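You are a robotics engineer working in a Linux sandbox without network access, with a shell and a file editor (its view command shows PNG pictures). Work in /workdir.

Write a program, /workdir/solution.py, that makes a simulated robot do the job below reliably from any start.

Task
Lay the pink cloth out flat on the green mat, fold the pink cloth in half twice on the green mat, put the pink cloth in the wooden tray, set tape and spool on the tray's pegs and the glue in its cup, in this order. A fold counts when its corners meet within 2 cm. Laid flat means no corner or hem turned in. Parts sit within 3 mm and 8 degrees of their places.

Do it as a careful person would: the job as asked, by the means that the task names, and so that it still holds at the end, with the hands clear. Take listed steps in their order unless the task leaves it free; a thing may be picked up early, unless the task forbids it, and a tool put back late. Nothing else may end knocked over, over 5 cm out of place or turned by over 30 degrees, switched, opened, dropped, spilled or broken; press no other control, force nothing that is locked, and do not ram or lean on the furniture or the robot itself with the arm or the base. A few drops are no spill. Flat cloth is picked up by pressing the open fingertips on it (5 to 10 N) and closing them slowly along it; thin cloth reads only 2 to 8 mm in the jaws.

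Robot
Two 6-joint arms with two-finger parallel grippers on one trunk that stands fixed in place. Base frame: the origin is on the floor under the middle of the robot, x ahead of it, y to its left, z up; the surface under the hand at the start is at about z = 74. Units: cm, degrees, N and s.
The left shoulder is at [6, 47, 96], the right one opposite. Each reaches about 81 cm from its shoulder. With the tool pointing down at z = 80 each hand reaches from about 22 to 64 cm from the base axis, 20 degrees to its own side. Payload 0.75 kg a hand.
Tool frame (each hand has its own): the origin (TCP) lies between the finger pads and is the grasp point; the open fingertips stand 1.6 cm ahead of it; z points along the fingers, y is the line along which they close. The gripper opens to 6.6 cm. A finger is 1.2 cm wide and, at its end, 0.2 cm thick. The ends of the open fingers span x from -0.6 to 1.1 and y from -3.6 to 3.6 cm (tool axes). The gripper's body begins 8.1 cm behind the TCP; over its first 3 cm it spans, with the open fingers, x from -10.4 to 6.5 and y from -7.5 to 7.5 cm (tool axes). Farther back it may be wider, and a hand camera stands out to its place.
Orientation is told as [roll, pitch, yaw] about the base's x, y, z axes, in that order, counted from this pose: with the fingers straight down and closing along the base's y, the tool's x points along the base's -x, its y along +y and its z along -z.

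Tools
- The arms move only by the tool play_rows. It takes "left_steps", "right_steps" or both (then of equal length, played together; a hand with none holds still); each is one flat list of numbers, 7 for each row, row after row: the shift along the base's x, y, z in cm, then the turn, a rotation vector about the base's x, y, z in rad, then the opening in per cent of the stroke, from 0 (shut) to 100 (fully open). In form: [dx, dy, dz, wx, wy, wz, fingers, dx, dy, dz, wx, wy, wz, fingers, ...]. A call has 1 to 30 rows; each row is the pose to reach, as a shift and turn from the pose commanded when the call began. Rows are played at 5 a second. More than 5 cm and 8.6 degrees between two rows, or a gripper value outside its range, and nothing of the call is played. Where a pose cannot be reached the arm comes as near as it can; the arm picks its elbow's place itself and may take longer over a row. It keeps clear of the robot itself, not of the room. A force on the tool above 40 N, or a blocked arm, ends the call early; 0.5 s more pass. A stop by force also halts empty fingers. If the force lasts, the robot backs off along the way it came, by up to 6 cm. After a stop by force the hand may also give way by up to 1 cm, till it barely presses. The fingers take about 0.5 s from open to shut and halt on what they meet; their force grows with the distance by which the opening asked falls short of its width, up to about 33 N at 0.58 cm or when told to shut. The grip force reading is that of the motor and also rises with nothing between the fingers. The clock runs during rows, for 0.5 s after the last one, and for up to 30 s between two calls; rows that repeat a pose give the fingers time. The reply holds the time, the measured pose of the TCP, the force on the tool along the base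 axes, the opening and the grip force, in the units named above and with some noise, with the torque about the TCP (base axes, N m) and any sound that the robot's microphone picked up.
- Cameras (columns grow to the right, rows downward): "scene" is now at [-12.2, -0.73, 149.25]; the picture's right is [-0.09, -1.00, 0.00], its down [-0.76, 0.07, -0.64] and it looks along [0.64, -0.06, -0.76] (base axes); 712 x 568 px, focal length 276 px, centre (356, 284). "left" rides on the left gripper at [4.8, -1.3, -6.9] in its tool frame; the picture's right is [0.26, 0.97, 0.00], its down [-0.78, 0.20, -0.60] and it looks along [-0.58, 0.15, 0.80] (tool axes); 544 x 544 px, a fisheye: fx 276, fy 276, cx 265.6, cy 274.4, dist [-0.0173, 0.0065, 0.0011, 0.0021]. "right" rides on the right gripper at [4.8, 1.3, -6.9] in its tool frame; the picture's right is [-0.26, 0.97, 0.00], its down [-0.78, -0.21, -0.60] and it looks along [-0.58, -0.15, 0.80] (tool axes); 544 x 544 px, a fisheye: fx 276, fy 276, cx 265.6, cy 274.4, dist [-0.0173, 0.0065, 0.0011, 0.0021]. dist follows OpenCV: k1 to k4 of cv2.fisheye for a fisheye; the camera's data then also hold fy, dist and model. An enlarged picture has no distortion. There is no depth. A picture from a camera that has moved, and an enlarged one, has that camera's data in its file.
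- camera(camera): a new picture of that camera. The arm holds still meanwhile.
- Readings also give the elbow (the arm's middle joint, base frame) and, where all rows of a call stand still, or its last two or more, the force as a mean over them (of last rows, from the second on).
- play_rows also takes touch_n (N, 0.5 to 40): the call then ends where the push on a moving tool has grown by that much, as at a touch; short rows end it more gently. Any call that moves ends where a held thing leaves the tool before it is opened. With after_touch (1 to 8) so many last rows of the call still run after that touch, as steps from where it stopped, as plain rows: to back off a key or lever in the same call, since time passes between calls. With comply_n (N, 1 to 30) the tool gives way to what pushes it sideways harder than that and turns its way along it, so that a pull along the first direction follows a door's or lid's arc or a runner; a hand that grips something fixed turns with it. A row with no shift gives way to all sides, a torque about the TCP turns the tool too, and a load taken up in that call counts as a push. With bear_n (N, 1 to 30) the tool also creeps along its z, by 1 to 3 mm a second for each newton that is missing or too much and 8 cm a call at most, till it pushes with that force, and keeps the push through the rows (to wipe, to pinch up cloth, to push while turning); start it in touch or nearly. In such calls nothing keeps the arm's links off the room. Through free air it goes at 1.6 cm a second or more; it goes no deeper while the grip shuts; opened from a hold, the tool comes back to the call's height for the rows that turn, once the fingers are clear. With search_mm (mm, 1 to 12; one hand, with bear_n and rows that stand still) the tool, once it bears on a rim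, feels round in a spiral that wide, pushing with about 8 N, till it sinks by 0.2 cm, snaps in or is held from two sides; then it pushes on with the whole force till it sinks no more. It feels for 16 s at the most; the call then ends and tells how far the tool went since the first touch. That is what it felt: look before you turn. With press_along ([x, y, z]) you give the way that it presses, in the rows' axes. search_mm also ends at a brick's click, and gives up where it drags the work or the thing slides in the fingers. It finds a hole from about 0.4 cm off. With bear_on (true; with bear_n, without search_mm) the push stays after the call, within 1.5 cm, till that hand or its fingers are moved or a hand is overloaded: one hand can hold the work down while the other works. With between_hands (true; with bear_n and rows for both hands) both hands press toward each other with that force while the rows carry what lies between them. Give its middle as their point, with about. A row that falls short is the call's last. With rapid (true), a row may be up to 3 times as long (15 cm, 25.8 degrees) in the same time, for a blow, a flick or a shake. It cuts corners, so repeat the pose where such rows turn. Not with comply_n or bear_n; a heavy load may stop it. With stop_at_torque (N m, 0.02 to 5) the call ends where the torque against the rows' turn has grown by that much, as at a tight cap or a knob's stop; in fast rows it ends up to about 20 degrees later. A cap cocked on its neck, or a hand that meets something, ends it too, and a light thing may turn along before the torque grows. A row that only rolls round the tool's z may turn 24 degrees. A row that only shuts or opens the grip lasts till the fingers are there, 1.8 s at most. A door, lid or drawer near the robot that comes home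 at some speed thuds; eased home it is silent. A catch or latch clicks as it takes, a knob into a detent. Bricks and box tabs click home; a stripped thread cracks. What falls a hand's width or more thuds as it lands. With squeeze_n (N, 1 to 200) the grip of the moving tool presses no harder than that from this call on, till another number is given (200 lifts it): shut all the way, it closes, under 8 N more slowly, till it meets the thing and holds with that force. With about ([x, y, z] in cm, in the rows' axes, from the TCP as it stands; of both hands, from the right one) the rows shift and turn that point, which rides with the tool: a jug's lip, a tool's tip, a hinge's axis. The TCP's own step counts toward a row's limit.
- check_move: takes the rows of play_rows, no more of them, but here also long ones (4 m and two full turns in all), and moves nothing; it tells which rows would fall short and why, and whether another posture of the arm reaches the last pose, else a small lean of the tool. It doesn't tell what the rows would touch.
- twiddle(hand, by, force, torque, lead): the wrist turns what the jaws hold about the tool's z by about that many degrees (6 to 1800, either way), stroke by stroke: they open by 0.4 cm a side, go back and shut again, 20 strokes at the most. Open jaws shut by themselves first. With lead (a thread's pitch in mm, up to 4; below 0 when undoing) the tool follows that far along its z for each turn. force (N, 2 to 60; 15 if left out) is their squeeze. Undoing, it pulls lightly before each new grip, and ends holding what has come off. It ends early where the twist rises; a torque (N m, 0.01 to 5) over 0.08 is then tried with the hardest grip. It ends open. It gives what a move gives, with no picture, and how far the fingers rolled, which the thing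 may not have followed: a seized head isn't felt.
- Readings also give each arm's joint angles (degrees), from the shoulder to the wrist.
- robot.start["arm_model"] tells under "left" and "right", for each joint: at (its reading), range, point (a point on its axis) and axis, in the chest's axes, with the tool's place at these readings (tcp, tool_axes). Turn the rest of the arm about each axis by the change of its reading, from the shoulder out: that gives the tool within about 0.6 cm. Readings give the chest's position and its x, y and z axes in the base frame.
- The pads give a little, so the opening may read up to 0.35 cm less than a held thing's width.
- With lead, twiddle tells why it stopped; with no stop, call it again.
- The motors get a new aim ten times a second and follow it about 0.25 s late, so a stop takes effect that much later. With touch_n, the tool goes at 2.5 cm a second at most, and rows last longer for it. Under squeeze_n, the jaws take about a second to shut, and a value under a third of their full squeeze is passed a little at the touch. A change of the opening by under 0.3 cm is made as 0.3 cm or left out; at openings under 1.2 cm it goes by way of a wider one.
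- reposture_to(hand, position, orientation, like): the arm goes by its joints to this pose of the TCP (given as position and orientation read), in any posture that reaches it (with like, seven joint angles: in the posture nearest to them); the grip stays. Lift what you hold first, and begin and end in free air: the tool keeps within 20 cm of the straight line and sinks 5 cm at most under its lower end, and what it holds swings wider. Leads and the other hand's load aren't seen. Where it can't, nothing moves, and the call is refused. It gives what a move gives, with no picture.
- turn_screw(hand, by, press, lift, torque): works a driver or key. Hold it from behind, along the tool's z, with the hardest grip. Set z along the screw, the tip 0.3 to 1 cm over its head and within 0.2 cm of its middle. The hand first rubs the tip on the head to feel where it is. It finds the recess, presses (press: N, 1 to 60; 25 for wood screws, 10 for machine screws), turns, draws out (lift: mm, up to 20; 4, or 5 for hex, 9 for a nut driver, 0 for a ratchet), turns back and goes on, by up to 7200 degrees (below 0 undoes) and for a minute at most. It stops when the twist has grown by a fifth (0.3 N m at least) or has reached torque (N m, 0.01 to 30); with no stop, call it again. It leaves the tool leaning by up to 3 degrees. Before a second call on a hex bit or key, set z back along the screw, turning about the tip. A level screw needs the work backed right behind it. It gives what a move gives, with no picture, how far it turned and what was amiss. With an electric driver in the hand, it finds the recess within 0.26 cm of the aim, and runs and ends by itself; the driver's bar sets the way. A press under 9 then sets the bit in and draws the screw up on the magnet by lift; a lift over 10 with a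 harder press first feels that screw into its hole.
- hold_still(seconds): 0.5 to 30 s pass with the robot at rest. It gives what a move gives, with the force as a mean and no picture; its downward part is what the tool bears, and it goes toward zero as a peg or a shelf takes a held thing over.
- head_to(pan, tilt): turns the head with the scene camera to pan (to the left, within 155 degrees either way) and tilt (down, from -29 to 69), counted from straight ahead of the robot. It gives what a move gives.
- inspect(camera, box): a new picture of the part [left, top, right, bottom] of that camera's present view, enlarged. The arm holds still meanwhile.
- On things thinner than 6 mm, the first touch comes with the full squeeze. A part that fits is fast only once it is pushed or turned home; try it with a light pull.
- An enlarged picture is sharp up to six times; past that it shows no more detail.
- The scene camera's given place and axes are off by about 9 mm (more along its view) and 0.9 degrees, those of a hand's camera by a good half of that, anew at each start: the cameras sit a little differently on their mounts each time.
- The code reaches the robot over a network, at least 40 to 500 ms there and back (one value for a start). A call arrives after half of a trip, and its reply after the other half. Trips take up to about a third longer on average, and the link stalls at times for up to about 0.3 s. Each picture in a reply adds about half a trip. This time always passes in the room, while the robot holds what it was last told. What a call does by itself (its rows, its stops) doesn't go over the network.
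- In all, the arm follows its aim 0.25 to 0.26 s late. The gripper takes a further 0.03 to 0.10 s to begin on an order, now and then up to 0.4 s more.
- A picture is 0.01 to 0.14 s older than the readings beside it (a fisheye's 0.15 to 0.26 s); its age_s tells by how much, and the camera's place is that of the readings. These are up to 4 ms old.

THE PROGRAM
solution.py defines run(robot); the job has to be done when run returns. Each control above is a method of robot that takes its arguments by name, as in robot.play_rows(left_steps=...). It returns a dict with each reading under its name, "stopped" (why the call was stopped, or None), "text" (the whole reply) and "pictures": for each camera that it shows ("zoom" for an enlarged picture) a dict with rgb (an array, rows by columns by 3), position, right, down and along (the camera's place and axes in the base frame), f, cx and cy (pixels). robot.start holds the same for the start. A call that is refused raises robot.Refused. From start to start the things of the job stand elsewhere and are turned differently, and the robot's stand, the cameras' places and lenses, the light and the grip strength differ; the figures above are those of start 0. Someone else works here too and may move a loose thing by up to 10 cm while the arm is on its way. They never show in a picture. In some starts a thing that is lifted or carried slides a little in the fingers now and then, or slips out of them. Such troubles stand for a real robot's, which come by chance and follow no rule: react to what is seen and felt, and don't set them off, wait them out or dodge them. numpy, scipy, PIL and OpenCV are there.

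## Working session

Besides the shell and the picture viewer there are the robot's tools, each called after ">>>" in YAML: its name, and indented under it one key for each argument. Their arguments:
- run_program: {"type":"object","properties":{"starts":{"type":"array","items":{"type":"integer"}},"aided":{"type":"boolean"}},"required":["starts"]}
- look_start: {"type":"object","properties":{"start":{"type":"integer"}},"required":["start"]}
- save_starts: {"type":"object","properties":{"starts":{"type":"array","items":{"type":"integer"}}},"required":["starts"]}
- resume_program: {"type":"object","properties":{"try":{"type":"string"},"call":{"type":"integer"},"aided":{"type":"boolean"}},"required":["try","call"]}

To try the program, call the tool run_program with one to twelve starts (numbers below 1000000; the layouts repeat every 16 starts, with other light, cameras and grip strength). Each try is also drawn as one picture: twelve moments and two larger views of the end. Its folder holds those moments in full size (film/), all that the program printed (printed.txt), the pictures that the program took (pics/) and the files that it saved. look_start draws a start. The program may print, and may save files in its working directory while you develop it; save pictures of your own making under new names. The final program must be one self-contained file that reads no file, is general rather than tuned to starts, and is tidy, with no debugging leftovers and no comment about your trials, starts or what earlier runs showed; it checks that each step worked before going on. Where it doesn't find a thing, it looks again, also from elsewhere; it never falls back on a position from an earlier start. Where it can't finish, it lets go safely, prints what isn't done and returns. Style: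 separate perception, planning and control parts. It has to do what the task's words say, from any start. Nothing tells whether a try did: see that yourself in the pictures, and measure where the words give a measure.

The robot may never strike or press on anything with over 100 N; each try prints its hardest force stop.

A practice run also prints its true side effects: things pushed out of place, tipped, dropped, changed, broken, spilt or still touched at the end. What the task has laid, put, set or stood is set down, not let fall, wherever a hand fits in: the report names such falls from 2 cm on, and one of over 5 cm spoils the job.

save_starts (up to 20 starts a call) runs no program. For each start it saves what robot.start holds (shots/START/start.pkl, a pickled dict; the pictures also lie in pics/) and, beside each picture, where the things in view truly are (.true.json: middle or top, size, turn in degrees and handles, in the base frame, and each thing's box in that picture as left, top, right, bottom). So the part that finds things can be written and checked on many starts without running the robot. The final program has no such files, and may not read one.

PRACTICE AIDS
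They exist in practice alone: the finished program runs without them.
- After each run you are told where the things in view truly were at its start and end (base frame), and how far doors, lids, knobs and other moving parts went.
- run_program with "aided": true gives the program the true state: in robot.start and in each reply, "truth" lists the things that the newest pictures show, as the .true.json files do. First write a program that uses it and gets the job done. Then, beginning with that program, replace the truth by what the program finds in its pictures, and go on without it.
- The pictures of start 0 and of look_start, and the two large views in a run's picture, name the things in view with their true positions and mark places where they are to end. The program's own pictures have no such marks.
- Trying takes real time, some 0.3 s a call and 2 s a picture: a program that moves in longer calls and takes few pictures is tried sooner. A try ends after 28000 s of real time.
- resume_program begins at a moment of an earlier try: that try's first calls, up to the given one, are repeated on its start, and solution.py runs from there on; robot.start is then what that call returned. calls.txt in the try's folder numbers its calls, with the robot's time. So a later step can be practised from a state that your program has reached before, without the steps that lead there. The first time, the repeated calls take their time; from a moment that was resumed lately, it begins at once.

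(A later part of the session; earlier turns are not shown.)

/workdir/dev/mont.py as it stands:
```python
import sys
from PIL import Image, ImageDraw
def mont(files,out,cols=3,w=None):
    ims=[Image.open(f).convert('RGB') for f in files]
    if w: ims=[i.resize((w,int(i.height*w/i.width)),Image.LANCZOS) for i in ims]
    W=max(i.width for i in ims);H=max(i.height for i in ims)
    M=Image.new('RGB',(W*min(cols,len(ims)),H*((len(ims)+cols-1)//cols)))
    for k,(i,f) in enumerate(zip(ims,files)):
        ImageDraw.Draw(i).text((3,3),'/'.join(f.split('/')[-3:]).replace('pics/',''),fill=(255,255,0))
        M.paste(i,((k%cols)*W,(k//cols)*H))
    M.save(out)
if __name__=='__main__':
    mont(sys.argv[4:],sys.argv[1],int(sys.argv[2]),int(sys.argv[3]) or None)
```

```bash
cd /workdir; for d in runs/01[345]*; do echo $d; cut -c1-170 $d/log.txt | tail -n +3; done; python3 dev/mont.py /tmp/m.png 4 480 runs/01[345]*/d00[4-9]*scene.jpg
```

```text
runs/013_start7
[8 177s]   pinch left [28.8  4.3] head -89 tilt 24 swing 0 err [1.8 0.2 0.1] roll 0.2 w 0.18 F [-3.7, 2.3, 9.5]
[8 177s]   pinch right [ 29.7 -13.6] head 91 tilt 24 swing 0 err [ 2.7  0.8 -0.1] roll -0.2 w 0.18 F [-4.7, -2.3, 8.8]
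[9 178s]   take [('left', array([26.2, 12.1]), 97), ('right', array([ 27.7, -21.9]), 84)] -> True [0.18, 0.18]
[11 184s]   look d004_scene.jpg cover 0.40 [[60.7, 12.1, 74.7], [59.3, -21.1, 74.3], [50.6, -20.8, 74.6], [53.0, 7.4, 74.4]] 0.48
[13 185s]   look d005_scene.jpg cover 0.40 [[60.6, 12.2, 74.8], [59.3, -21.1, 74.3], [50.9, -21.2, 74.7], [52.6, 7.9, 74.4]] 0.49
[17 194s]   look d006_scene.jpg cover 0.46 [[61.4, 12.2, 74.9], [59.3, -21.1, 74.3], [51.3, -21.3, 75.0], [55.8, 7.4, 74.9]] 0.48
[17 194s] real time 72
runs/014_start7
[7 179s]   pinch left [28.6  9.9] head -44 tilt 0 swing 0.00 err [0.  0.3 0.1] roll -0.4 w 0.00 F [-0.8, 0.8, 9.7]
[7 179s]   pinch right [ 29.9 -19.5] head 46 tilt 0 swing 0.00 err [-0.1 -0.   0.1] roll 0.1 w 0.18 F [0.7, 0.1, 9.0]
[8 181s]    STOP stopped in row 2 (left hand): the held thing left the tool; the commanded pose is now the measured one
[8 181s]   take [('left', array([26.2, 12.1]), 97), ('right', array([ 27.7, -21.9]), 84)] -> False [0.0, 0.18]
[8 181s] real time 52
runs/015_start7
[7 179s]   pinch left [28.6  9.9] head -44 tilt 0 swing 0.00 err [0.1 0.4 0.1] roll -0.4 w 0.00 F [-0.8, 1.2, 9.8]
[7 179s]   pinch right [ 29.9 -19.5] head 46 tilt 0 swing 0.00 err [-0.1  0.   0.1] roll 0.1 w 0.23 F [0.2, -0.3, 8.1]
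[8 180s]   take [('left', array([26.2, 12.1]), 97), ('right', array([ 27.7, -21.9]), 84)] -> False [0.0, 0.21]
[8 180s] real time 40
```

View /tmp/m.png

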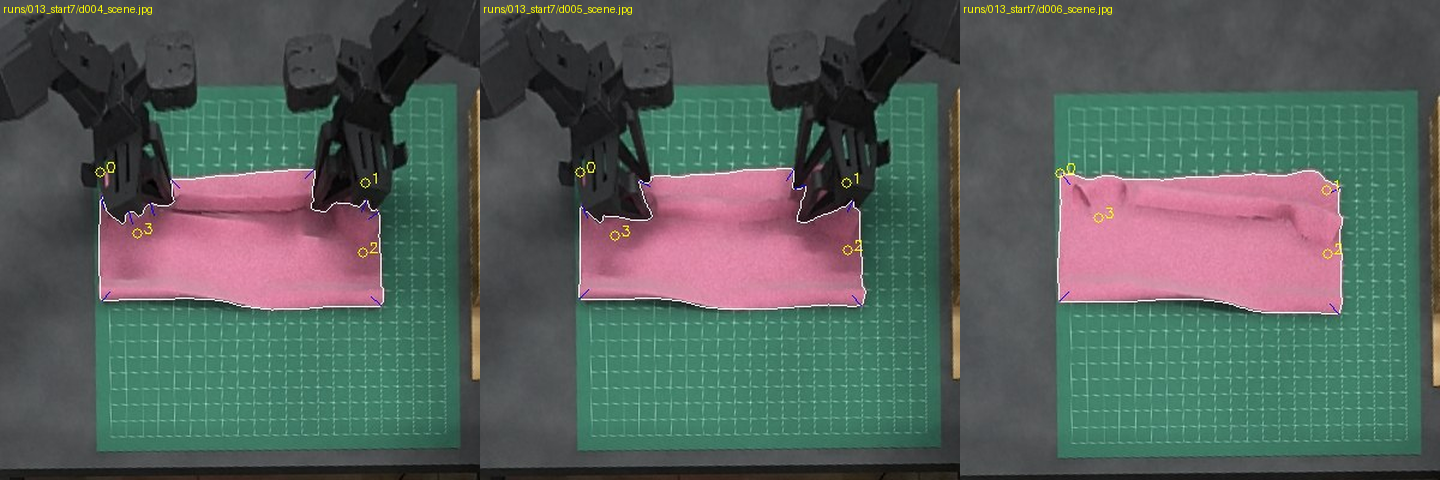

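```bash
cd /workdir && ls runs/014_start7 runs/014_start7/film; python3 dev/mont.py /tmp/m.png 3 600 runs/014*/d00[23]*hand.jpg $(ls runs/014_start7/film/* | tail -1)
```

```text
runs/014_start7:
calls.txt
d001_scene.jpg
d002_hand.jpg
d003_hand.jpg
film
film.png
log.txt
pics
printed.txt
solution.py
state.pkl

runs/014_start7/film:
00_161s.png
01_161s.png
02_170s.png
03_170s.png
04_170s.png
05_170s.png
06_179s.png
07_179s.png
08_179s.png
09_179s.png
10_181s.png
11_181s.png
```

View /tmp/m.png

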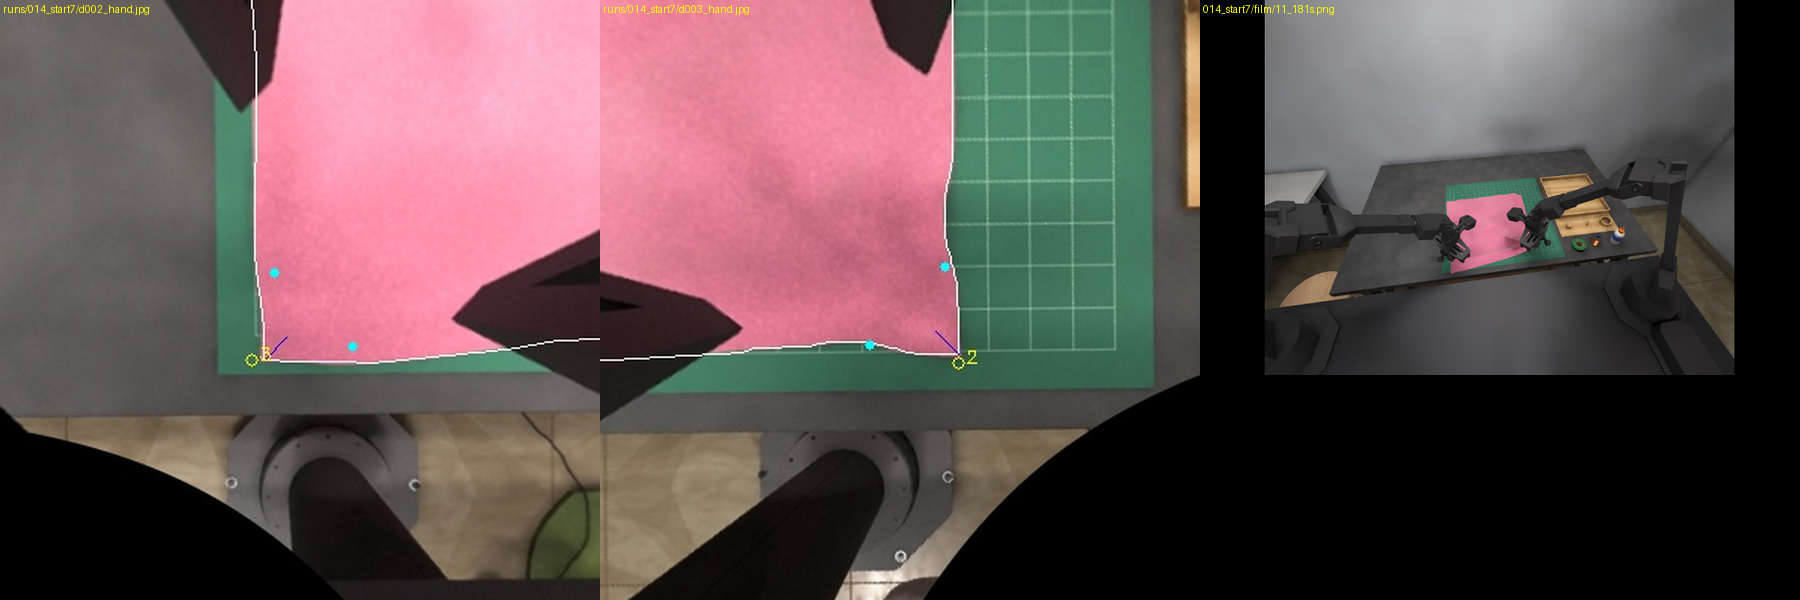

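```bash
cd /workdir; ls; wc -l src/*.py dev/*.py; cat src/10_base.py src/20_cloth_vision.py
```

```text
__pycache__
dev
old
pics
runs
shots
solution.py
src
start0
   287 src/10_base.py
   119 src/20_cloth_vision.py
   151 src/40_arm.py
    96 src/50_plan.py
   257 src/60_control.py
   258 src/70_spread.py
    35 dev/a1.py
    16 dev/a2.py
    42 dev/a3.py
    61 dev/a4.py
    16 dev/a5.py
    17 dev/a6.py
    11 dev/b1.py
    17 dev/brief.py
    35 dev/cam.py
    24 dev/e1.py
    30 dev/e2.py
    20 dev/e3.py
    22 dev/e4.py
    40 dev/grid.py
    15 dev/h1.py
    92 dev/harness.py
     9 dev/hooks.py
    79 dev/lib0.py
    11 dev/load.py
     9 dev/m1.py
    40 dev/mock.py
    13 dev/mont.py
     2 dev/r1.py
    27 dev/r2.py
    64 dev/r3.py
   108 dev/r4.py
  2023 total
"""Spread, fold and stow a cloth, then set tape, spool and glue on the tray's fittings.

Parts: geometry, perception, arm model, planning, control, and the steps of the job.
Units are cm, degrees and N in the base frame; joint angles are in radians.
"""
import copy
import itertools
import math
from typing import NamedTuple

import cv2
import numpy as np
from scipy.optimize import least_squares
from scipy.spatial.transform import Rotation

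SIDES = ("left", "right")
OTHER = {"left": "right", "right": "left"}
SIGN = {"left": 1.0, "right": -1.0}
UP = np.array([0.0, 0.0, 1.0])

TABLE_Z = 74.0
MAT_Z = 74.2
MAT_HALF = 23.0                  # the mat's lines are 2 cm apart and end 2 cm inside its edge
CLOTH = 35.0                     # the side of the square cloth
STROKE = 6.6
TIP_AHEAD = 1.6                  # from the TCP to the fingertips
TIP_CORNER_X = 0.93              # tool x of the fingertip corner that the hand camera sees
TIPS = np.array([0.35, 0.0, TIP_AHEAD])
TOOL_DOWN = np.diag([-1.0, 1.0, -1.0])


class Trouble(Exception):
    """A step did not go as planned and has to be looked at again."""


# ======================================================================== geometry

def norm(v):
    return float(np.linalg.norm(v))


def unit(v):
    return np.asarray(v, float) / max(norm(v), 1e-9)


def wrap(angle, period=360.0):
    return (angle + period / 2) % period - period / 2


def bearing(v):
    return math.degrees(math.atan2(v[1], v[0]))


def toward(angle):
    return np.array([math.cos(math.radians(angle)), math.sin(math.radians(angle))])


def cross2(a, b):
    return a[..., 0] * b[..., 1] - a[..., 1] * b[..., 0]


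def at(xy, z):
    return np.array([xy[0], xy[1], z], float)


def turn(axes, angles):
    return Rotation.from_euler(axes, angles, degrees=True).as_matrix()


def turn_by(vector):
    return Rotation.from_rotvec(vector).as_matrix()


def turn_vector(matrix):
    return Rotation.from_matrix(matrix).as_rotvec()


class Frame(NamedTuple):
    """A place and heading on the table."""
    origin: np.ndarray
    yaw: float

    def to_base(self, local):
        return np.asarray(local, float) @ turn("z", self.yaw)[:2, :2].T + self.origin

    def to_local(self, xy):
        return (np.asarray(xy, float)[..., :2] - self.origin) @ turn("z", self.yaw)[:2, :2]


class View:
    """A picture with its camera's lens and pose."""

    def __init__(self, picture):
        self.rgb = np.ascontiguousarray(picture["rgb"])
        self.p = np.array(picture["position"], float)
        axes = np.array([picture["right"], picture["down"], picture["along"]], float).T
        self.R = Rotation.from_matrix(axes).as_matrix()
        self.f = float(picture["f"])
        self.centre = np.array([picture["cx"], picture["cy"]], float) - 0.5
        fisheye = picture.get("model") == "fisheye"
        self.lens = [*np.asarray(picture["dist"], float)[::-1], 1.0] if fisheye else None

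    def posed(self, p, R):
        view = copy.copy(self)
        view.p, view.R = p, R
        return view

    def rays(self, pixels):
        m = (np.asarray(pixels, float) - self.centre) / self.f
        radius = np.maximum(np.linalg.norm(m, axis=-1, keepdims=True), 1e-9)
        angle = np.arctan(radius)
        if self.lens is not None:
            for _ in range(8):
                angle = radius / np.polyval(self.lens, angle * angle)
        return np.concatenate([m / radius * np.sin(angle), np.cos(angle)], -1) @ self.R.T

    def on_level(self, pixels, z):
        rays = self.rays(pixels)
        return (self.p + rays * ((z - self.p[2]) / np.minimum(rays[..., 2:], -1e-3)))[..., :2]

    def pixels(self, points):
        q = (np.asarray(points, float) - self.p) @ self.R
        if self.lens is None:
            return q[..., :2] / np.maximum(q[..., 2:], 1e-3) * self.f + self.centre
        radius = np.maximum(np.linalg.norm(q[..., :2], axis=-1, keepdims=True), 1e-9)
        angle = np.arctan2(radius, q[..., 2:])
        return q[..., :2] / radius * angle * np.polyval(self.lens, angle * angle) * self.f + self.centre

    def sample(self, image, points):
        uv = self.pixels(points).astype(np.float32)
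        return cv2.remap(image, uv[..., 0], uv[..., 1], cv2.INTER_LINEAR)


class TopView:
    """A square of one level, redrawn from above: far is up and left is left."""

    def __init__(self, view, centre, half, z, cell=0.1):
        self.corner, self.cell = np.asarray(centre[:2], float) + half, cell
        steps = np.arange(int(2 * half / cell)) * cell
        x, y = np.meshgrid(self.corner[0] - steps, self.corner[1] - steps, indexing="ij")
        self.points = np.stack([x, y, np.full_like(x, z)], -1)
        self.rgb = view.sample(view.rgb, self.points)

    def to_base(self, pixels):
        return self.corner - np.asarray(pixels, float)[..., ::-1] * self.cell

    def to_pixels(self, xy):
        return ((self.corner - np.asarray(xy, float)[..., :2]) / self.cell)[..., ::-1]


# ======================================================================== perception: mat and fingers

def colour_mask(rgb, hues, saturation, value, blur=1.0):
    """Pixels with a hue (0 to 180, may wrap round) in this range and enough colour and light."""
    h, s, v = cv2.split(cv2.cvtColor(cv2.GaussianBlur(rgb, (0, 0), blur), cv2.COLOR_RGB2HSV))
    within = (h.astype(int) - hues[0]) % 180 <= (hues[1] - hues[0]) % 180
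    return (within & (s >= saturation) & (v >= value)).astype(np.uint8)


def disc(size):
    return cv2.getStructuringElement(cv2.MORPH_ELLIPSE, (size, size))


def largest_contour(mask):
    contours, _ = cv2.findContours(mask, cv2.RETR_EXTERNAL, cv2.CHAIN_APPROX_NONE)
    return max(contours, key=cv2.contourArea) if contours else None


def mat_mask(rgb):
    return cv2.morphologyEx(colour_mask(rgb, (66, 95), 45, 35, 1.5), cv2.MORPH_CLOSE, disc(5))


def line_points(rgb):
    """Points on the mat's bright lines, with the lines' directions, in pixels."""
    light = np.log(cv2.GaussianBlur(rgb[..., :2].astype(np.float32).sum(2), (0, 0), 1.3) + 8)
    gx, gy = (cv2.Sobel(light, cv2.CV_32F, *order) / 8 for order in ((1, 0), (0, 1)))
    xx, xy, yy = (cv2.Sobel(light, cv2.CV_32F, *order) / 4 for order in ((2, 0), (1, 1), (0, 2)))
    spread = np.hypot((xx - yy) / 2, xy)
    across, along = (xx + yy) / 2 - spread, (xx + yy) / 2 + spread
    angle = 0.5 * np.arctan2(-2 * xy, yy - xx)
    offset = -(gx * np.cos(angle) + gy * np.sin(angle)) / np.minimum(across, -1e-6)
    crest = (across < -0.008) & (np.abs(along) < -0.25 * across) & (np.abs(offset) < 0.55)
    v, u = np.nonzero(crest & (cv2.erode(mat_mask(rgb), disc(11)) > 0))
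    keep = slice(None, None, max(1, len(u) // 2000))
    v, u = v[keep], u[keep]
    normal = np.c_[np.cos(angle[v, u]), np.sin(angle[v, u])]
    return np.c_[u, v] + normal * offset[v, u][:, None], normal[:, ::-1] * [1, -1]


def fit_grid(view, yaw, rough):
    """Camera pose from the mat's lines.

    Returns the camera's axes in the mat's frame, its place over the mat's middle modulo the
    2 cm pitch, and its height; None if too few lines fit. With rough, the given axes may be
    several degrees off.
    """
    pixels, tangents = line_points(view.rgb)
    to_mat = turn("z", -yaw)
    rays = view.rays(pixels) @ to_mat.T
    planes = np.cross(rays, view.rays(pixels + tangents) @ to_mat.T)
    steep = rays[:, 2] < -0.4
    rays, planes = rays[steep], planes[steep] / np.linalg.norm(planes[steep], axis=1, keepdims=True)
    if len(rays) < 150:
        return None

    def slant(w):
        turned = planes @ turn_by(w).T
        return turned[:, :2][np.arange(len(turned)), np.abs(turned[:, :2]).argmin(1)]

    w = np.zeros(3)
    for scale in (0.1, 0.03) if rough else ():
        w = least_squares(lambda w: np.r_[slant(w), 0.3 * w], w, loss="cauchy", f_scale=scale).x
    straight = np.abs(slant(w)) < 0.12
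    axis = np.abs((planes @ turn_by(w).T)[straight, :2]).argmax(1)
    rays = rays[straight]
    if min(axis.sum(), (1 - axis).sum()) < 50:
        return None
    weight = rays[:, 2] ** 2

    def slopes(w):
        turned = rays @ turn_by(w).T
        return turned[np.arange(len(rays)), axis] / -turned[:, 2]

    def misses(x):
        return wrap(x[5] * slopes(x[:3]) + x[3:5][axis] + 1.0, 2.0) * weight

    height = view.p[2] - MAT_Z
    heights = height + np.arange(-1.0, 1.0, 0.015) * (2.5 + 0.03 * height)
    waves = np.exp(1j * np.pi * heights[:, None] * slopes(w)) * weight
    sums = np.stack([waves[:, axis == k].sum(1) for k in (0, 1)], 1)
    best = np.abs(sums).sum(1).argmax()
    x = np.r_[w, 1.0 - np.angle(sums[best]) / np.pi, heights[best]]
    for scale in (0.2, 0.05):
        x = least_squares(misses, x, loss="cauchy", f_scale=scale).x
    if np.mean(np.abs(misses(x)) / weight < 0.15) < 0.8:
        return None
    return turn_by(x[:3]) @ to_mat @ view.R, x[3:5], x[5]


def find_mat(view):
    """The mat's frame, from its far and side edges: the robot may hide the near one."""
    top = TopView(view, (50.0, 0.0), 60.0, MAT_Z, 0.15)
    contour = largest_contour(cv2.morphologyEx(mat_mask(top.rgb), cv2.MORPH_OPEN, disc(15)))
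    if contour is None or cv2.contourArea(contour) * top.cell ** 2 < 1.5 * MAT_HALF ** 2:
        return None
    edge = top.to_base(contour[:, 0]).astype(np.float32)
    box = cv2.boxPoints(cv2.minAreaRect(edge))
    axes = Frame(np.zeros(2), wrap(bearing(box[1] - box[0]), 90.0))
    local = axes.to_local(edge)
    middle = [local[:, 0].max() - MAT_HALF, (local[:, 1].max() + local[:, 1].min()) / 2]
    return Frame(axes.to_base(middle), axes.yaw)


def locate_on_mat(view, mat):
    """The view with the camera pose that the mat's lines and edges give, or None."""
    fit = fit_grid(view, mat.yaw, rough=True)
    if fit is None:
        return None
    R, phase, height = fit
    guess = mat.to_local(view.p)
    guess = guess + wrap(phase - guess, 2.0)
    pixels = np.mgrid[4:view.rgb.shape[1]:4, 4:view.rgb.shape[0]:4].reshape(2, -1).T
    green = mat_mask(view.rgb)[pixels[:, 1], pixels[:, 0]] > 0
    lit = green | (view.rgb[pixels[:, 1], pixels[:, 0]].max(1) > 45)
    ground = view.posed(at(guess, height), R).on_level(pixels[lit], 0.0)
    shifts = np.array(list(itertools.product((-4.0, -2.0, 0.0, 2.0, 4.0), repeat=2)))
    wrong = [np.sum((np.abs(ground + s).max(1) < MAT_HALF) != green[lit]) + 3 * s @ s for s in shifts]
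    place = mat.to_base(guess + shifts[np.argmin(wrong)])
    return view.posed(at(place, MAT_Z + height), turn("z", mat.yaw) @ R)


def find_fingertips(view):
    """Pixels of the two open fingertips' corners; the view is posed in the tool frame."""
    light = np.log(cv2.GaussianBlur(view.rgb[..., 1], (0, 0), 0.8).astype(np.float32) + 12)
    light = np.clip((light - 2.4) * 80, 0, 255).astype(np.uint8)
    tips = []
    for sign in (-1, 1):
        corner = np.array([TIP_CORNER_X, sign * STROKE / 2, TIP_AHEAD])
        start = view.pixels(corner).round().astype(int) - 55
        window = light[start[1]:start[1] + 110, start[0]:start[0] + 110]
        _, dark = cv2.threshold(window, 0, 1, cv2.THRESH_BINARY_INV + cv2.THRESH_OTSU)
        edge = largest_contour(dark)[:, 0] + start
        outward = unit(view.pixels(corner + [0.1, -0.05 * sign, 0.05]) - view.pixels(corner))
        reach = edge @ outward
        tips.append(edge[reach > reach.max() - 1.0].mean(0) + 1.5 * outward)
    return np.array(tips)


# ======================================================================== perception: cloth

CLOTH_Z = MAT_Z + 0.3


class Corner(NamedTuple):
    xy: np.ndarray
    inward: np.ndarray
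    angle: float


def cloth_mask(rgb):
    return cv2.morphologyEx(colour_mask(rgb, (156, 3), 45, 70), cv2.MORPH_OPEN, disc(3))


class Outline:
    """The cloth's silhouette on the table, as evenly spaced points, counter-clockwise."""
    PITCH = 0.2

    def __init__(self, points):
        if cv2.contourArea(points.astype(np.float32), oriented=True) < 0:
            points = points[::-1]
        loop = np.vstack([points, points[:1]])
        run = np.r_[0.0, np.cumsum(np.linalg.norm(np.diff(loop, axis=0), axis=1))]
        steps = np.arange(0.0, run[-1], self.PITCH)
        self.points = np.c_[np.interp(steps, run, loop[:, 0]), np.interp(steps, run, loop[:, 1])]
        self.area = cv2.contourArea(self.points.astype(np.float32))
        self.middle = cv2.minAreaRect(self.points.astype(np.float32))[0] * np.ones(2)

    def depth(self, xy):
        """How far inside the outline a point lies; below zero outside."""
        return cv2.pointPolygonTest(self.points.astype(np.float32), (float(xy[0]), float(xy[1])), True)

    def legs(self, length):
        k = int(length / self.PITCH)
        return np.roll(self.points, -k, 0) - self.points, np.roll(self.points, k, 0) - self.points

    def angles(self, length):
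        ahead, behind = self.legs(length)
        return np.degrees(np.arctan2(cross2(ahead, behind), (ahead * behind).sum(1))) % 360.0

    def corner_at(self, index):
        ahead = self.legs(3.5)[0][index]
        angle = self.angles(3.5)[index]
        return Corner(self.points[index], toward(bearing(ahead) + angle / 2), angle)

    def corners(self, widest=135.0):
        angles = (self.angles(1.2) + self.angles(2.6)) / 2
        least = np.min([np.roll(angles, k) for k in range(-10, 11)], 0)
        return [self.corner_at(i) for i in np.nonzero((angles == least) & (angles < widest))[0]]

    def farthest(self, score):
        """The corner at the point with the highest score."""
        return self.corner_at(int(np.argmax(score(self.points))))


def trace(top, mask):
    contour = largest_contour(mask)
    if contour is None or cv2.contourArea(contour) * top.cell ** 2 < 40.0:
        return None
    return Outline(top.to_base(cv2.approxPolyDP(contour, 1.0, True)[:, 0]))


def find_cloth(view, centre, half):
    top = TopView(view, centre, half, CLOTH_Z)
    return trace(top, cloth_mask(top.rgb))


def refine_cloth(outline, view, sees):
    """The outline, redrawn from a closer view at those points that this view sees."""
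    top = TopView(view, outline.middle, 36.0, CLOTH_Z)
    known = cv2.fillPoly(np.zeros(top.rgb.shape[:2], np.uint8), [top.to_pixels(outline.points).round().astype(int)], 1)
    return trace(top, cv2.morphologyEx(np.where(sees(top.points), cloth_mask(top.rgb), known), cv2.MORPH_OPEN, disc(3)))


class Hem(NamedTuple):
    """Two corners that look like the ends of one hem; the cloth lies to the left of the way between them."""
    first: Corner
    second: Corner
    doubt: float


def find_hems(outline):
    hems = []
    for first, second in itertools.permutations(outline.corners(), 2):
        chord = second.xy - first.xy
        outside = cross2(outline.points - first.xy, unit(chord)).max()
        slants = (wrap(bearing(first.inward) - bearing(chord) - 45.0),
                  wrap(bearing(second.inward) - bearing(chord) - 135.0))
        inside = -outline.depth(first.xy + chord / 2)
        if CLOTH - 11.0 < norm(chord) < CLOTH + 2.5 and max(outside, inside) < 4.5 and max(np.abs(slants)) < 45.0:
            doubt = (abs(norm(chord) - CLOTH) + outside + max(inside, 0.0) + sum(np.abs(slants)) / 15.0
                     + (abs(first.angle - 90.0) + abs(second.angle - 90.0)) / 15.0)
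            hems.append(Hem(first, second, doubt))
    return sorted(hems, key=lambda hem: hem.doubt)


class Sheet:
    """An outline taken as a rectangle that lies square to the mat."""
    DIAGONALS = np.array([[1, 1], [-1, 1], [-1, -1], [1, -1]])

    def __init__(self, outline, mat):
        self.outline = outline
        local = mat.to_local(outline.points)
        ends = [int(np.argmax(local @ way)) for way in self.DIAGONALS]
        self.corners = [outline.corner_at(i) for i in ends]      # far left, near left, near right, far right
        points = outline.points[ends]
        chords = np.roll(points, -1, 0) - points
        self.sides = np.linalg.norm(chords, axis=1)
        self.diagonals = np.linalg.norm(points[:2] - points[2:], axis=1)
        hems = np.split(np.roll(outline.points, -ends[0], 0), (np.array(ends[1:]) - ends[0]) % len(local))
        self.dents = np.array([cross2(unit(c), h - p).max(initial=0.0) for c, h, p in zip(chords, hems, points)])
        self.margin = MAT_HALF - np.abs(local).max()
        self.cover = outline.area / CLOTH ** 2

    def is_flat(self):
        return (self.cover > 0.93 and self.sides.min() > CLOTH - 2.5 and self.dents.max() < 1.8
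                and self.diagonals.min() > CLOTH * math.sqrt(2) - 2.8 and self.margin > 0.0)
```

```bash
cd /workdir; cat src/40_arm.py src/50_plan.py
```

```text
# ======================================================================== arm model

class Place(NamedTuple):
    """Where a hand is to be: its fingertips, its front's heading, and the fingers' tilt to the front and left."""
    p: np.ndarray
    heading: float
    tilt: float = 0.0
    roll: float = 0.0

    def moved(self, shift):
        return self._replace(p=self.p + shift)

    def at_height(self, z):
        return self._replace(p=at(self.p, z))


class Arm:
    """Kinematics of one arm, and the errors of its readings as learnt from views of the mat."""

    # Joint zeros (6), give under gravity (3), base shift (3), camera shift (3) and turn (3).
    USUAL = np.r_[np.radians([0, 1.0, -1.2, 0, 0, 0, -0.6, 1.9, 0.0]), np.zeros(9)]
    SPREAD = np.r_[np.radians([1.5, 1, 1, 4, 3, 4, 0.3, 0.4, 0.3]), 1.5, 1.5, 0.3, 0.7, 0.7, 0.9,
                   np.radians([0.4, 0.4, 0.4])]
    FRICTION = np.radians([0.22, 0.68, 0.52, 0.3, 0.42, 0.28])
    WRIST_REACH = 58.3
    MOST_SPIN = 145.0

    def __init__(self, side, start):
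        model = start["arm_model"][side]
        points = np.array(model["point"], float)
        self.shoulder = np.array(start["chest position"], float) + points[1]
        self.upper, self.fore = norm(points[3] - points[1]), norm(points[5] - points[3])
        self.hand = norm(np.array(model["tcp"]) - points[5])
        self.side = side
        p, R = self.read_pose(start)
        camera = View(start["pictures"][side])
        self.mount_p, self.mount_R = R.T @ (camera.p - p), R.T @ camera.R
        self.errors = self.USUAL.copy()
        self.sightings, self.tip_rays = [], []

    def read_pose(self, reply):
        return (np.array(reply[self.side + "_position"], float),
                turn("xyz", reply[self.side + "_orientation"]) @ TOOL_DOWN)

    def forward(self, q):
        q = np.asarray(q, float)
        waist, upper, fore = q[..., 0], q[..., 1], q[..., 1] + q[..., 2]
        R = (Rotation.from_euler("ZY", np.stack([waist, fore], -1))
             * Rotation.from_euler("ZYZ", q[..., 3:])).as_matrix()
        out = self.upper * np.sin(upper) + self.fore * np.sin(fore)
        rise = self.upper * np.cos(upper) + self.fore * np.cos(fore)
        wrist = self.shoulder + np.stack([out * np.cos(waist), out * np.sin(waist), rise], -1)
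        return wrist + self.hand * R[..., 2], R

    def inverse(self, p, R):
        wrist = p - self.hand * R[:, 2] - self.shoulder
        a, b = self.upper, self.fore
        d = min(norm(wrist), a + b - 0.3)
        waist = math.atan2(wrist[1], wrist[0])
        upper = math.atan2(norm(wrist[:2]), wrist[2]) - math.acos((a * a + d * d - b * b) / (2 * a * d))
        elbow = math.pi - math.acos((a * a + b * b - d * d) / (2 * a * b))
        forearm = Rotation.from_euler("ZY", [waist, upper + elbow])
        return np.r_[waist, upper, elbow, (forearm.inv() * Rotation.from_matrix(R)).as_euler("ZYZ")]

    def deviation(self, q, errors):
        """True minus read joint angles."""
        fore = q[..., 1] + q[..., 2]
        hand = 8.0 * np.sin(fore + q[..., 4])
        elbow = self.fore * np.sin(fore) + hand
        shoulder = self.upper * np.sin(q[..., 1]) + elbow
        zero = np.zeros_like(hand)
        give = np.stack([zero, errors[6] * shoulder, errors[7] * elbow, zero, errors[8] * hand, zero], -1)
        return errors[:6] + give / 50.0

    def true_pose(self, q, errors=None):
        errors = self.errors if errors is None else errors
        p, R = self.forward(q + self.deviation(q, errors))
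        return p + errors[9:12], R

    def camera_pose(self, q, errors):
        p, R = self.true_pose(q, errors)
        return p + R @ (self.mount_p + errors[12:15]), R @ turn_by(errors[15:]) @ self.mount_R

    def joints_for(self, place):
        """The joint readings at which the hand truly is at this place."""
        R = self.rotation(place)
        q = self.inverse(place.p - R @ TIPS - self.errors[9:12], R)
        return q - self.deviation(q, self.errors)

    def joints_at(self, view):
        R = view.R @ self.mount_R.T
        return self.inverse(view.p - R @ self.mount_p, R)

    def corrected(self, view):
        return view.posed(*self.camera_pose(self.joints_at(view), self.errors))

    def learn_fingertips(self, view):
        in_tool = view.posed(self.mount_p, self.mount_R)
        self.tip_rays.append(in_tool.rays(find_fingertips(in_tool)))

    def learn(self, view, located):
        """Take in one picture whose true camera pose is known, and fit the errors anew."""
        self.sightings.append((self.joints_at(view), located.p, located.R))
        q, places, axes = (np.array(column) for column in zip(*self.sightings))
        tips = np.array([[TIP_CORNER_X, sign * STROKE / 2, TIP_AHEAD] for sign in (-1, 1)])
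        rays = np.median(self.tip_rays, 0) if self.tip_rays else np.zeros((2, 3))

        def misfit(x):
            errors = self.USUAL + x * self.SPREAD
            p, R = self.camera_pose(q, errors)
            tip_miss = np.cross(rays @ turn_by(errors[15:]).T, tips - self.mount_p - errors[12:15])
            return np.r_[(p - places).ravel() / 0.06, turn_vector(R @ axes.transpose(0, 2, 1)).ravel() / 0.002,
                         tip_miss.ravel() / 0.03, x]

        start = (self.errors - self.USUAL) / self.SPREAD
        self.errors = self.USUAL + least_squares(misfit, start, loss="soft_l1", f_scale=3.0).x * self.SPREAD

    def azimuth(self, p):
        return bearing(np.asarray(p[:2]) - self.shoulder[:2])

    def spin(self, p, heading):
        return wrap(heading - self.azimuth(p))

    def allowed(self, place):
        """The place with the nearest heading that the wrist's last joint can take."""
        spin = np.clip(self.spin(place.p, place.heading), -self.MOST_SPIN, self.MOST_SPIN)
        return place._replace(heading=self.azimuth(place.p) + spin)

    def overreach(self, p, fingers):
        """How far the wrist would be beyond its reach with the fingers pointing this way."""
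        wrist = p - (self.hand + TIP_AHEAD) * fingers - self.errors[9:12]
        return np.linalg.norm(wrist - self.shoulder, axis=-1) - self.WRIST_REACH

    def rotation(self, place):
        """The tool's axes at a place, leaning outward by as much as the reach demands."""
        R = turn("ZYX", [place.heading, -place.tilt, place.roll]) @ TOOL_DOWN
        if self.overreach(place.p, R[:, 2]) <= 0:
            return R
        axis = at(toward(self.azimuth(place.p) - 90.0), 0.0)
        leans = turn_by(np.radians(np.arange(0.0, 85.0, 0.5))[:, None] * axis) @ R
        beyond = np.maximum(self.overreach(place.p, leans[:, :, 2]), 0.0)
        return leans[beyond.argmin()]

    def level_tilt(self, p, heading):
        """The least tilt that reaches p with both fingertips equally high, or None."""
        for tilt in sorted(range(-34, 45, 2), key=abs):
            if self.overreach(p, turn("ZY", [heading, -tilt]) @ -UP) <= -0.2:
                return float(tilt)
        return None



# ======================================================================== planning

PINCH_WIDTH = 6.0
ALONG_HEMS = (0, 20, -20, 45, -45, 180, 135, -135, 90, -90)
ACROSS_EDGE = (90, -90, 70, -70, 110, -110)


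class Pinch(NamedTuple):
    """Fingertips pressed on the cloth round a point; the hand slides along while they shut.

    swing is the hand's heading less the direction in which the cloth leaves it.
    """
    place: Place
    middle: np.ndarray
    width: float
    swing: float
    slide: np.ndarray = np.zeros(2)

    def contacts(self):
        across = toward(self.place.heading + 90.0) * self.width / 2
        return np.array([self.middle + across, self.middle - across])


def pinch_at(arm, middle, heading, swing=0.0, width=PINCH_WIDTH):
    """The pinch whose fingertips' lowest edge is at this point, or None if it is out of reach."""
    tilt = arm.level_tilt(at(middle, MAT_Z + 3.0), heading)
    if tilt is None or abs(arm.spin(middle, heading)) > Arm.MOST_SPIN:
        return None
    edge = turn("ZY", [heading, -tilt]) @ TOOL_DOWN @ [0.55 * np.clip(tilt / 6.0, -1.0, 1.0), 0.0, 0.0]
    return Pinch(Place(at(middle, MAT_Z) - edge, heading, tilt), middle, width, swing)


def plan_pinch(arm, corner, swings=ALONG_HEMS):
    """The best pinch next to a corner, or None.

    The fingers close across the corner's bisector with both tips on the cloth, or along it
    with the outer tip just off the cloth.
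    """
    half_angle = math.radians(np.clip(corner.angle, 70.0, 140.0) / 2)
    options = []
    for rank, swing in enumerate(swings):
        across = abs(math.cos(math.radians(swing))) * PINCH_WIDTH / 2
        along = abs(math.sin(math.radians(swing))) * PINCH_WIDTH / 2
        inset = -0.6 if swings is ACROSS_EDGE else across / math.tan(half_angle) + 0.85 / math.sin(half_angle)
        pinch = pinch_at(arm, corner.xy + corner.inward * (along + inset), bearing(corner.inward) + swing, swing)
        if pinch:
            options.append((6.0 * rank + abs(pinch.place.tilt), rank, pinch))
    return min(options)[2] if options else None


def heap_corners(outline):
    """Corners of a heap; sharp ones that stand out come first."""
    return sorted(outline.corners(150.0), key=lambda c: max(c.angle, 55.0) - 3.0 * norm(c.xy - outline.middle))


def shoulders(outline, grip, sign):
    """Where the folds that run from a held corner meet the far hems; first that on the trail's side of this sign."""
    points = outline.points - grip
    length = np.linalg.norm(points, axis=1)
    aside = sign * cross2(unit(points[length.argmax()]), points)
    usable = (length > 24.0) & (length < CLOTH + 1.0)
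    return [outline.farthest(lambda _: np.where(usable, way * aside + 0.15 * length, -99.0)) for way in (1, -1)]


def trailing_corners(outline, grip, other):
    """Corners of a cloth laid down from two hands; those next to the first hand's corner come first."""
    along = unit(other - grip)
    depth = np.abs(cross2(along, outline.points - grip))

    def rank(corner):
        offset = corner.xy - grip
        return (-abs(cross2(along, offset)) + 0.35 * (offset @ along) + max(corner.angle - 100.0, 0.0) / 15.0
                + 2.0 * max(norm(offset) - CLOTH - 1.0, 0.0))

    corners = [c for c in outline.corners(155.0) if norm(c.xy - grip) > 19.0
               and abs(cross2(along, c.xy - grip)) > 0.6 * depth.max()]
    return sorted(corners, key=rank)


def share_hems(outline, arms):
    """For each hem within reach, which hand takes which end; clear hems and near ones come first."""
    shares = []
    for hem in find_hems(outline) if outline.area > 0.42 * CLOTH ** 2 else ():
        way = bearing(hem.second.xy - hem.first.xy)
        ends = dict(zip(SIDES, (hem.first, hem.second) if way < 0 else (hem.second, hem.first)))
        if abs(abs(way) - 90.0) < 60.0 and all(plan_pinch(arms[side], end) for side, end in ends.items()):
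            shares.append((hem.doubt + (2.5 if way > 0 else 0.0), ends))
    return [ends for _, ends in sorted(shares, key=lambda share: share[0])]


def spread_middle(mat):
    """Where on the mat the open cloth is best within both arms' reach."""
    room = MAT_HALF - CLOTH / 2 - 2.0
    return mat.to_base(np.clip(mat.to_local([42.5, 0.0]), -room, room))
```

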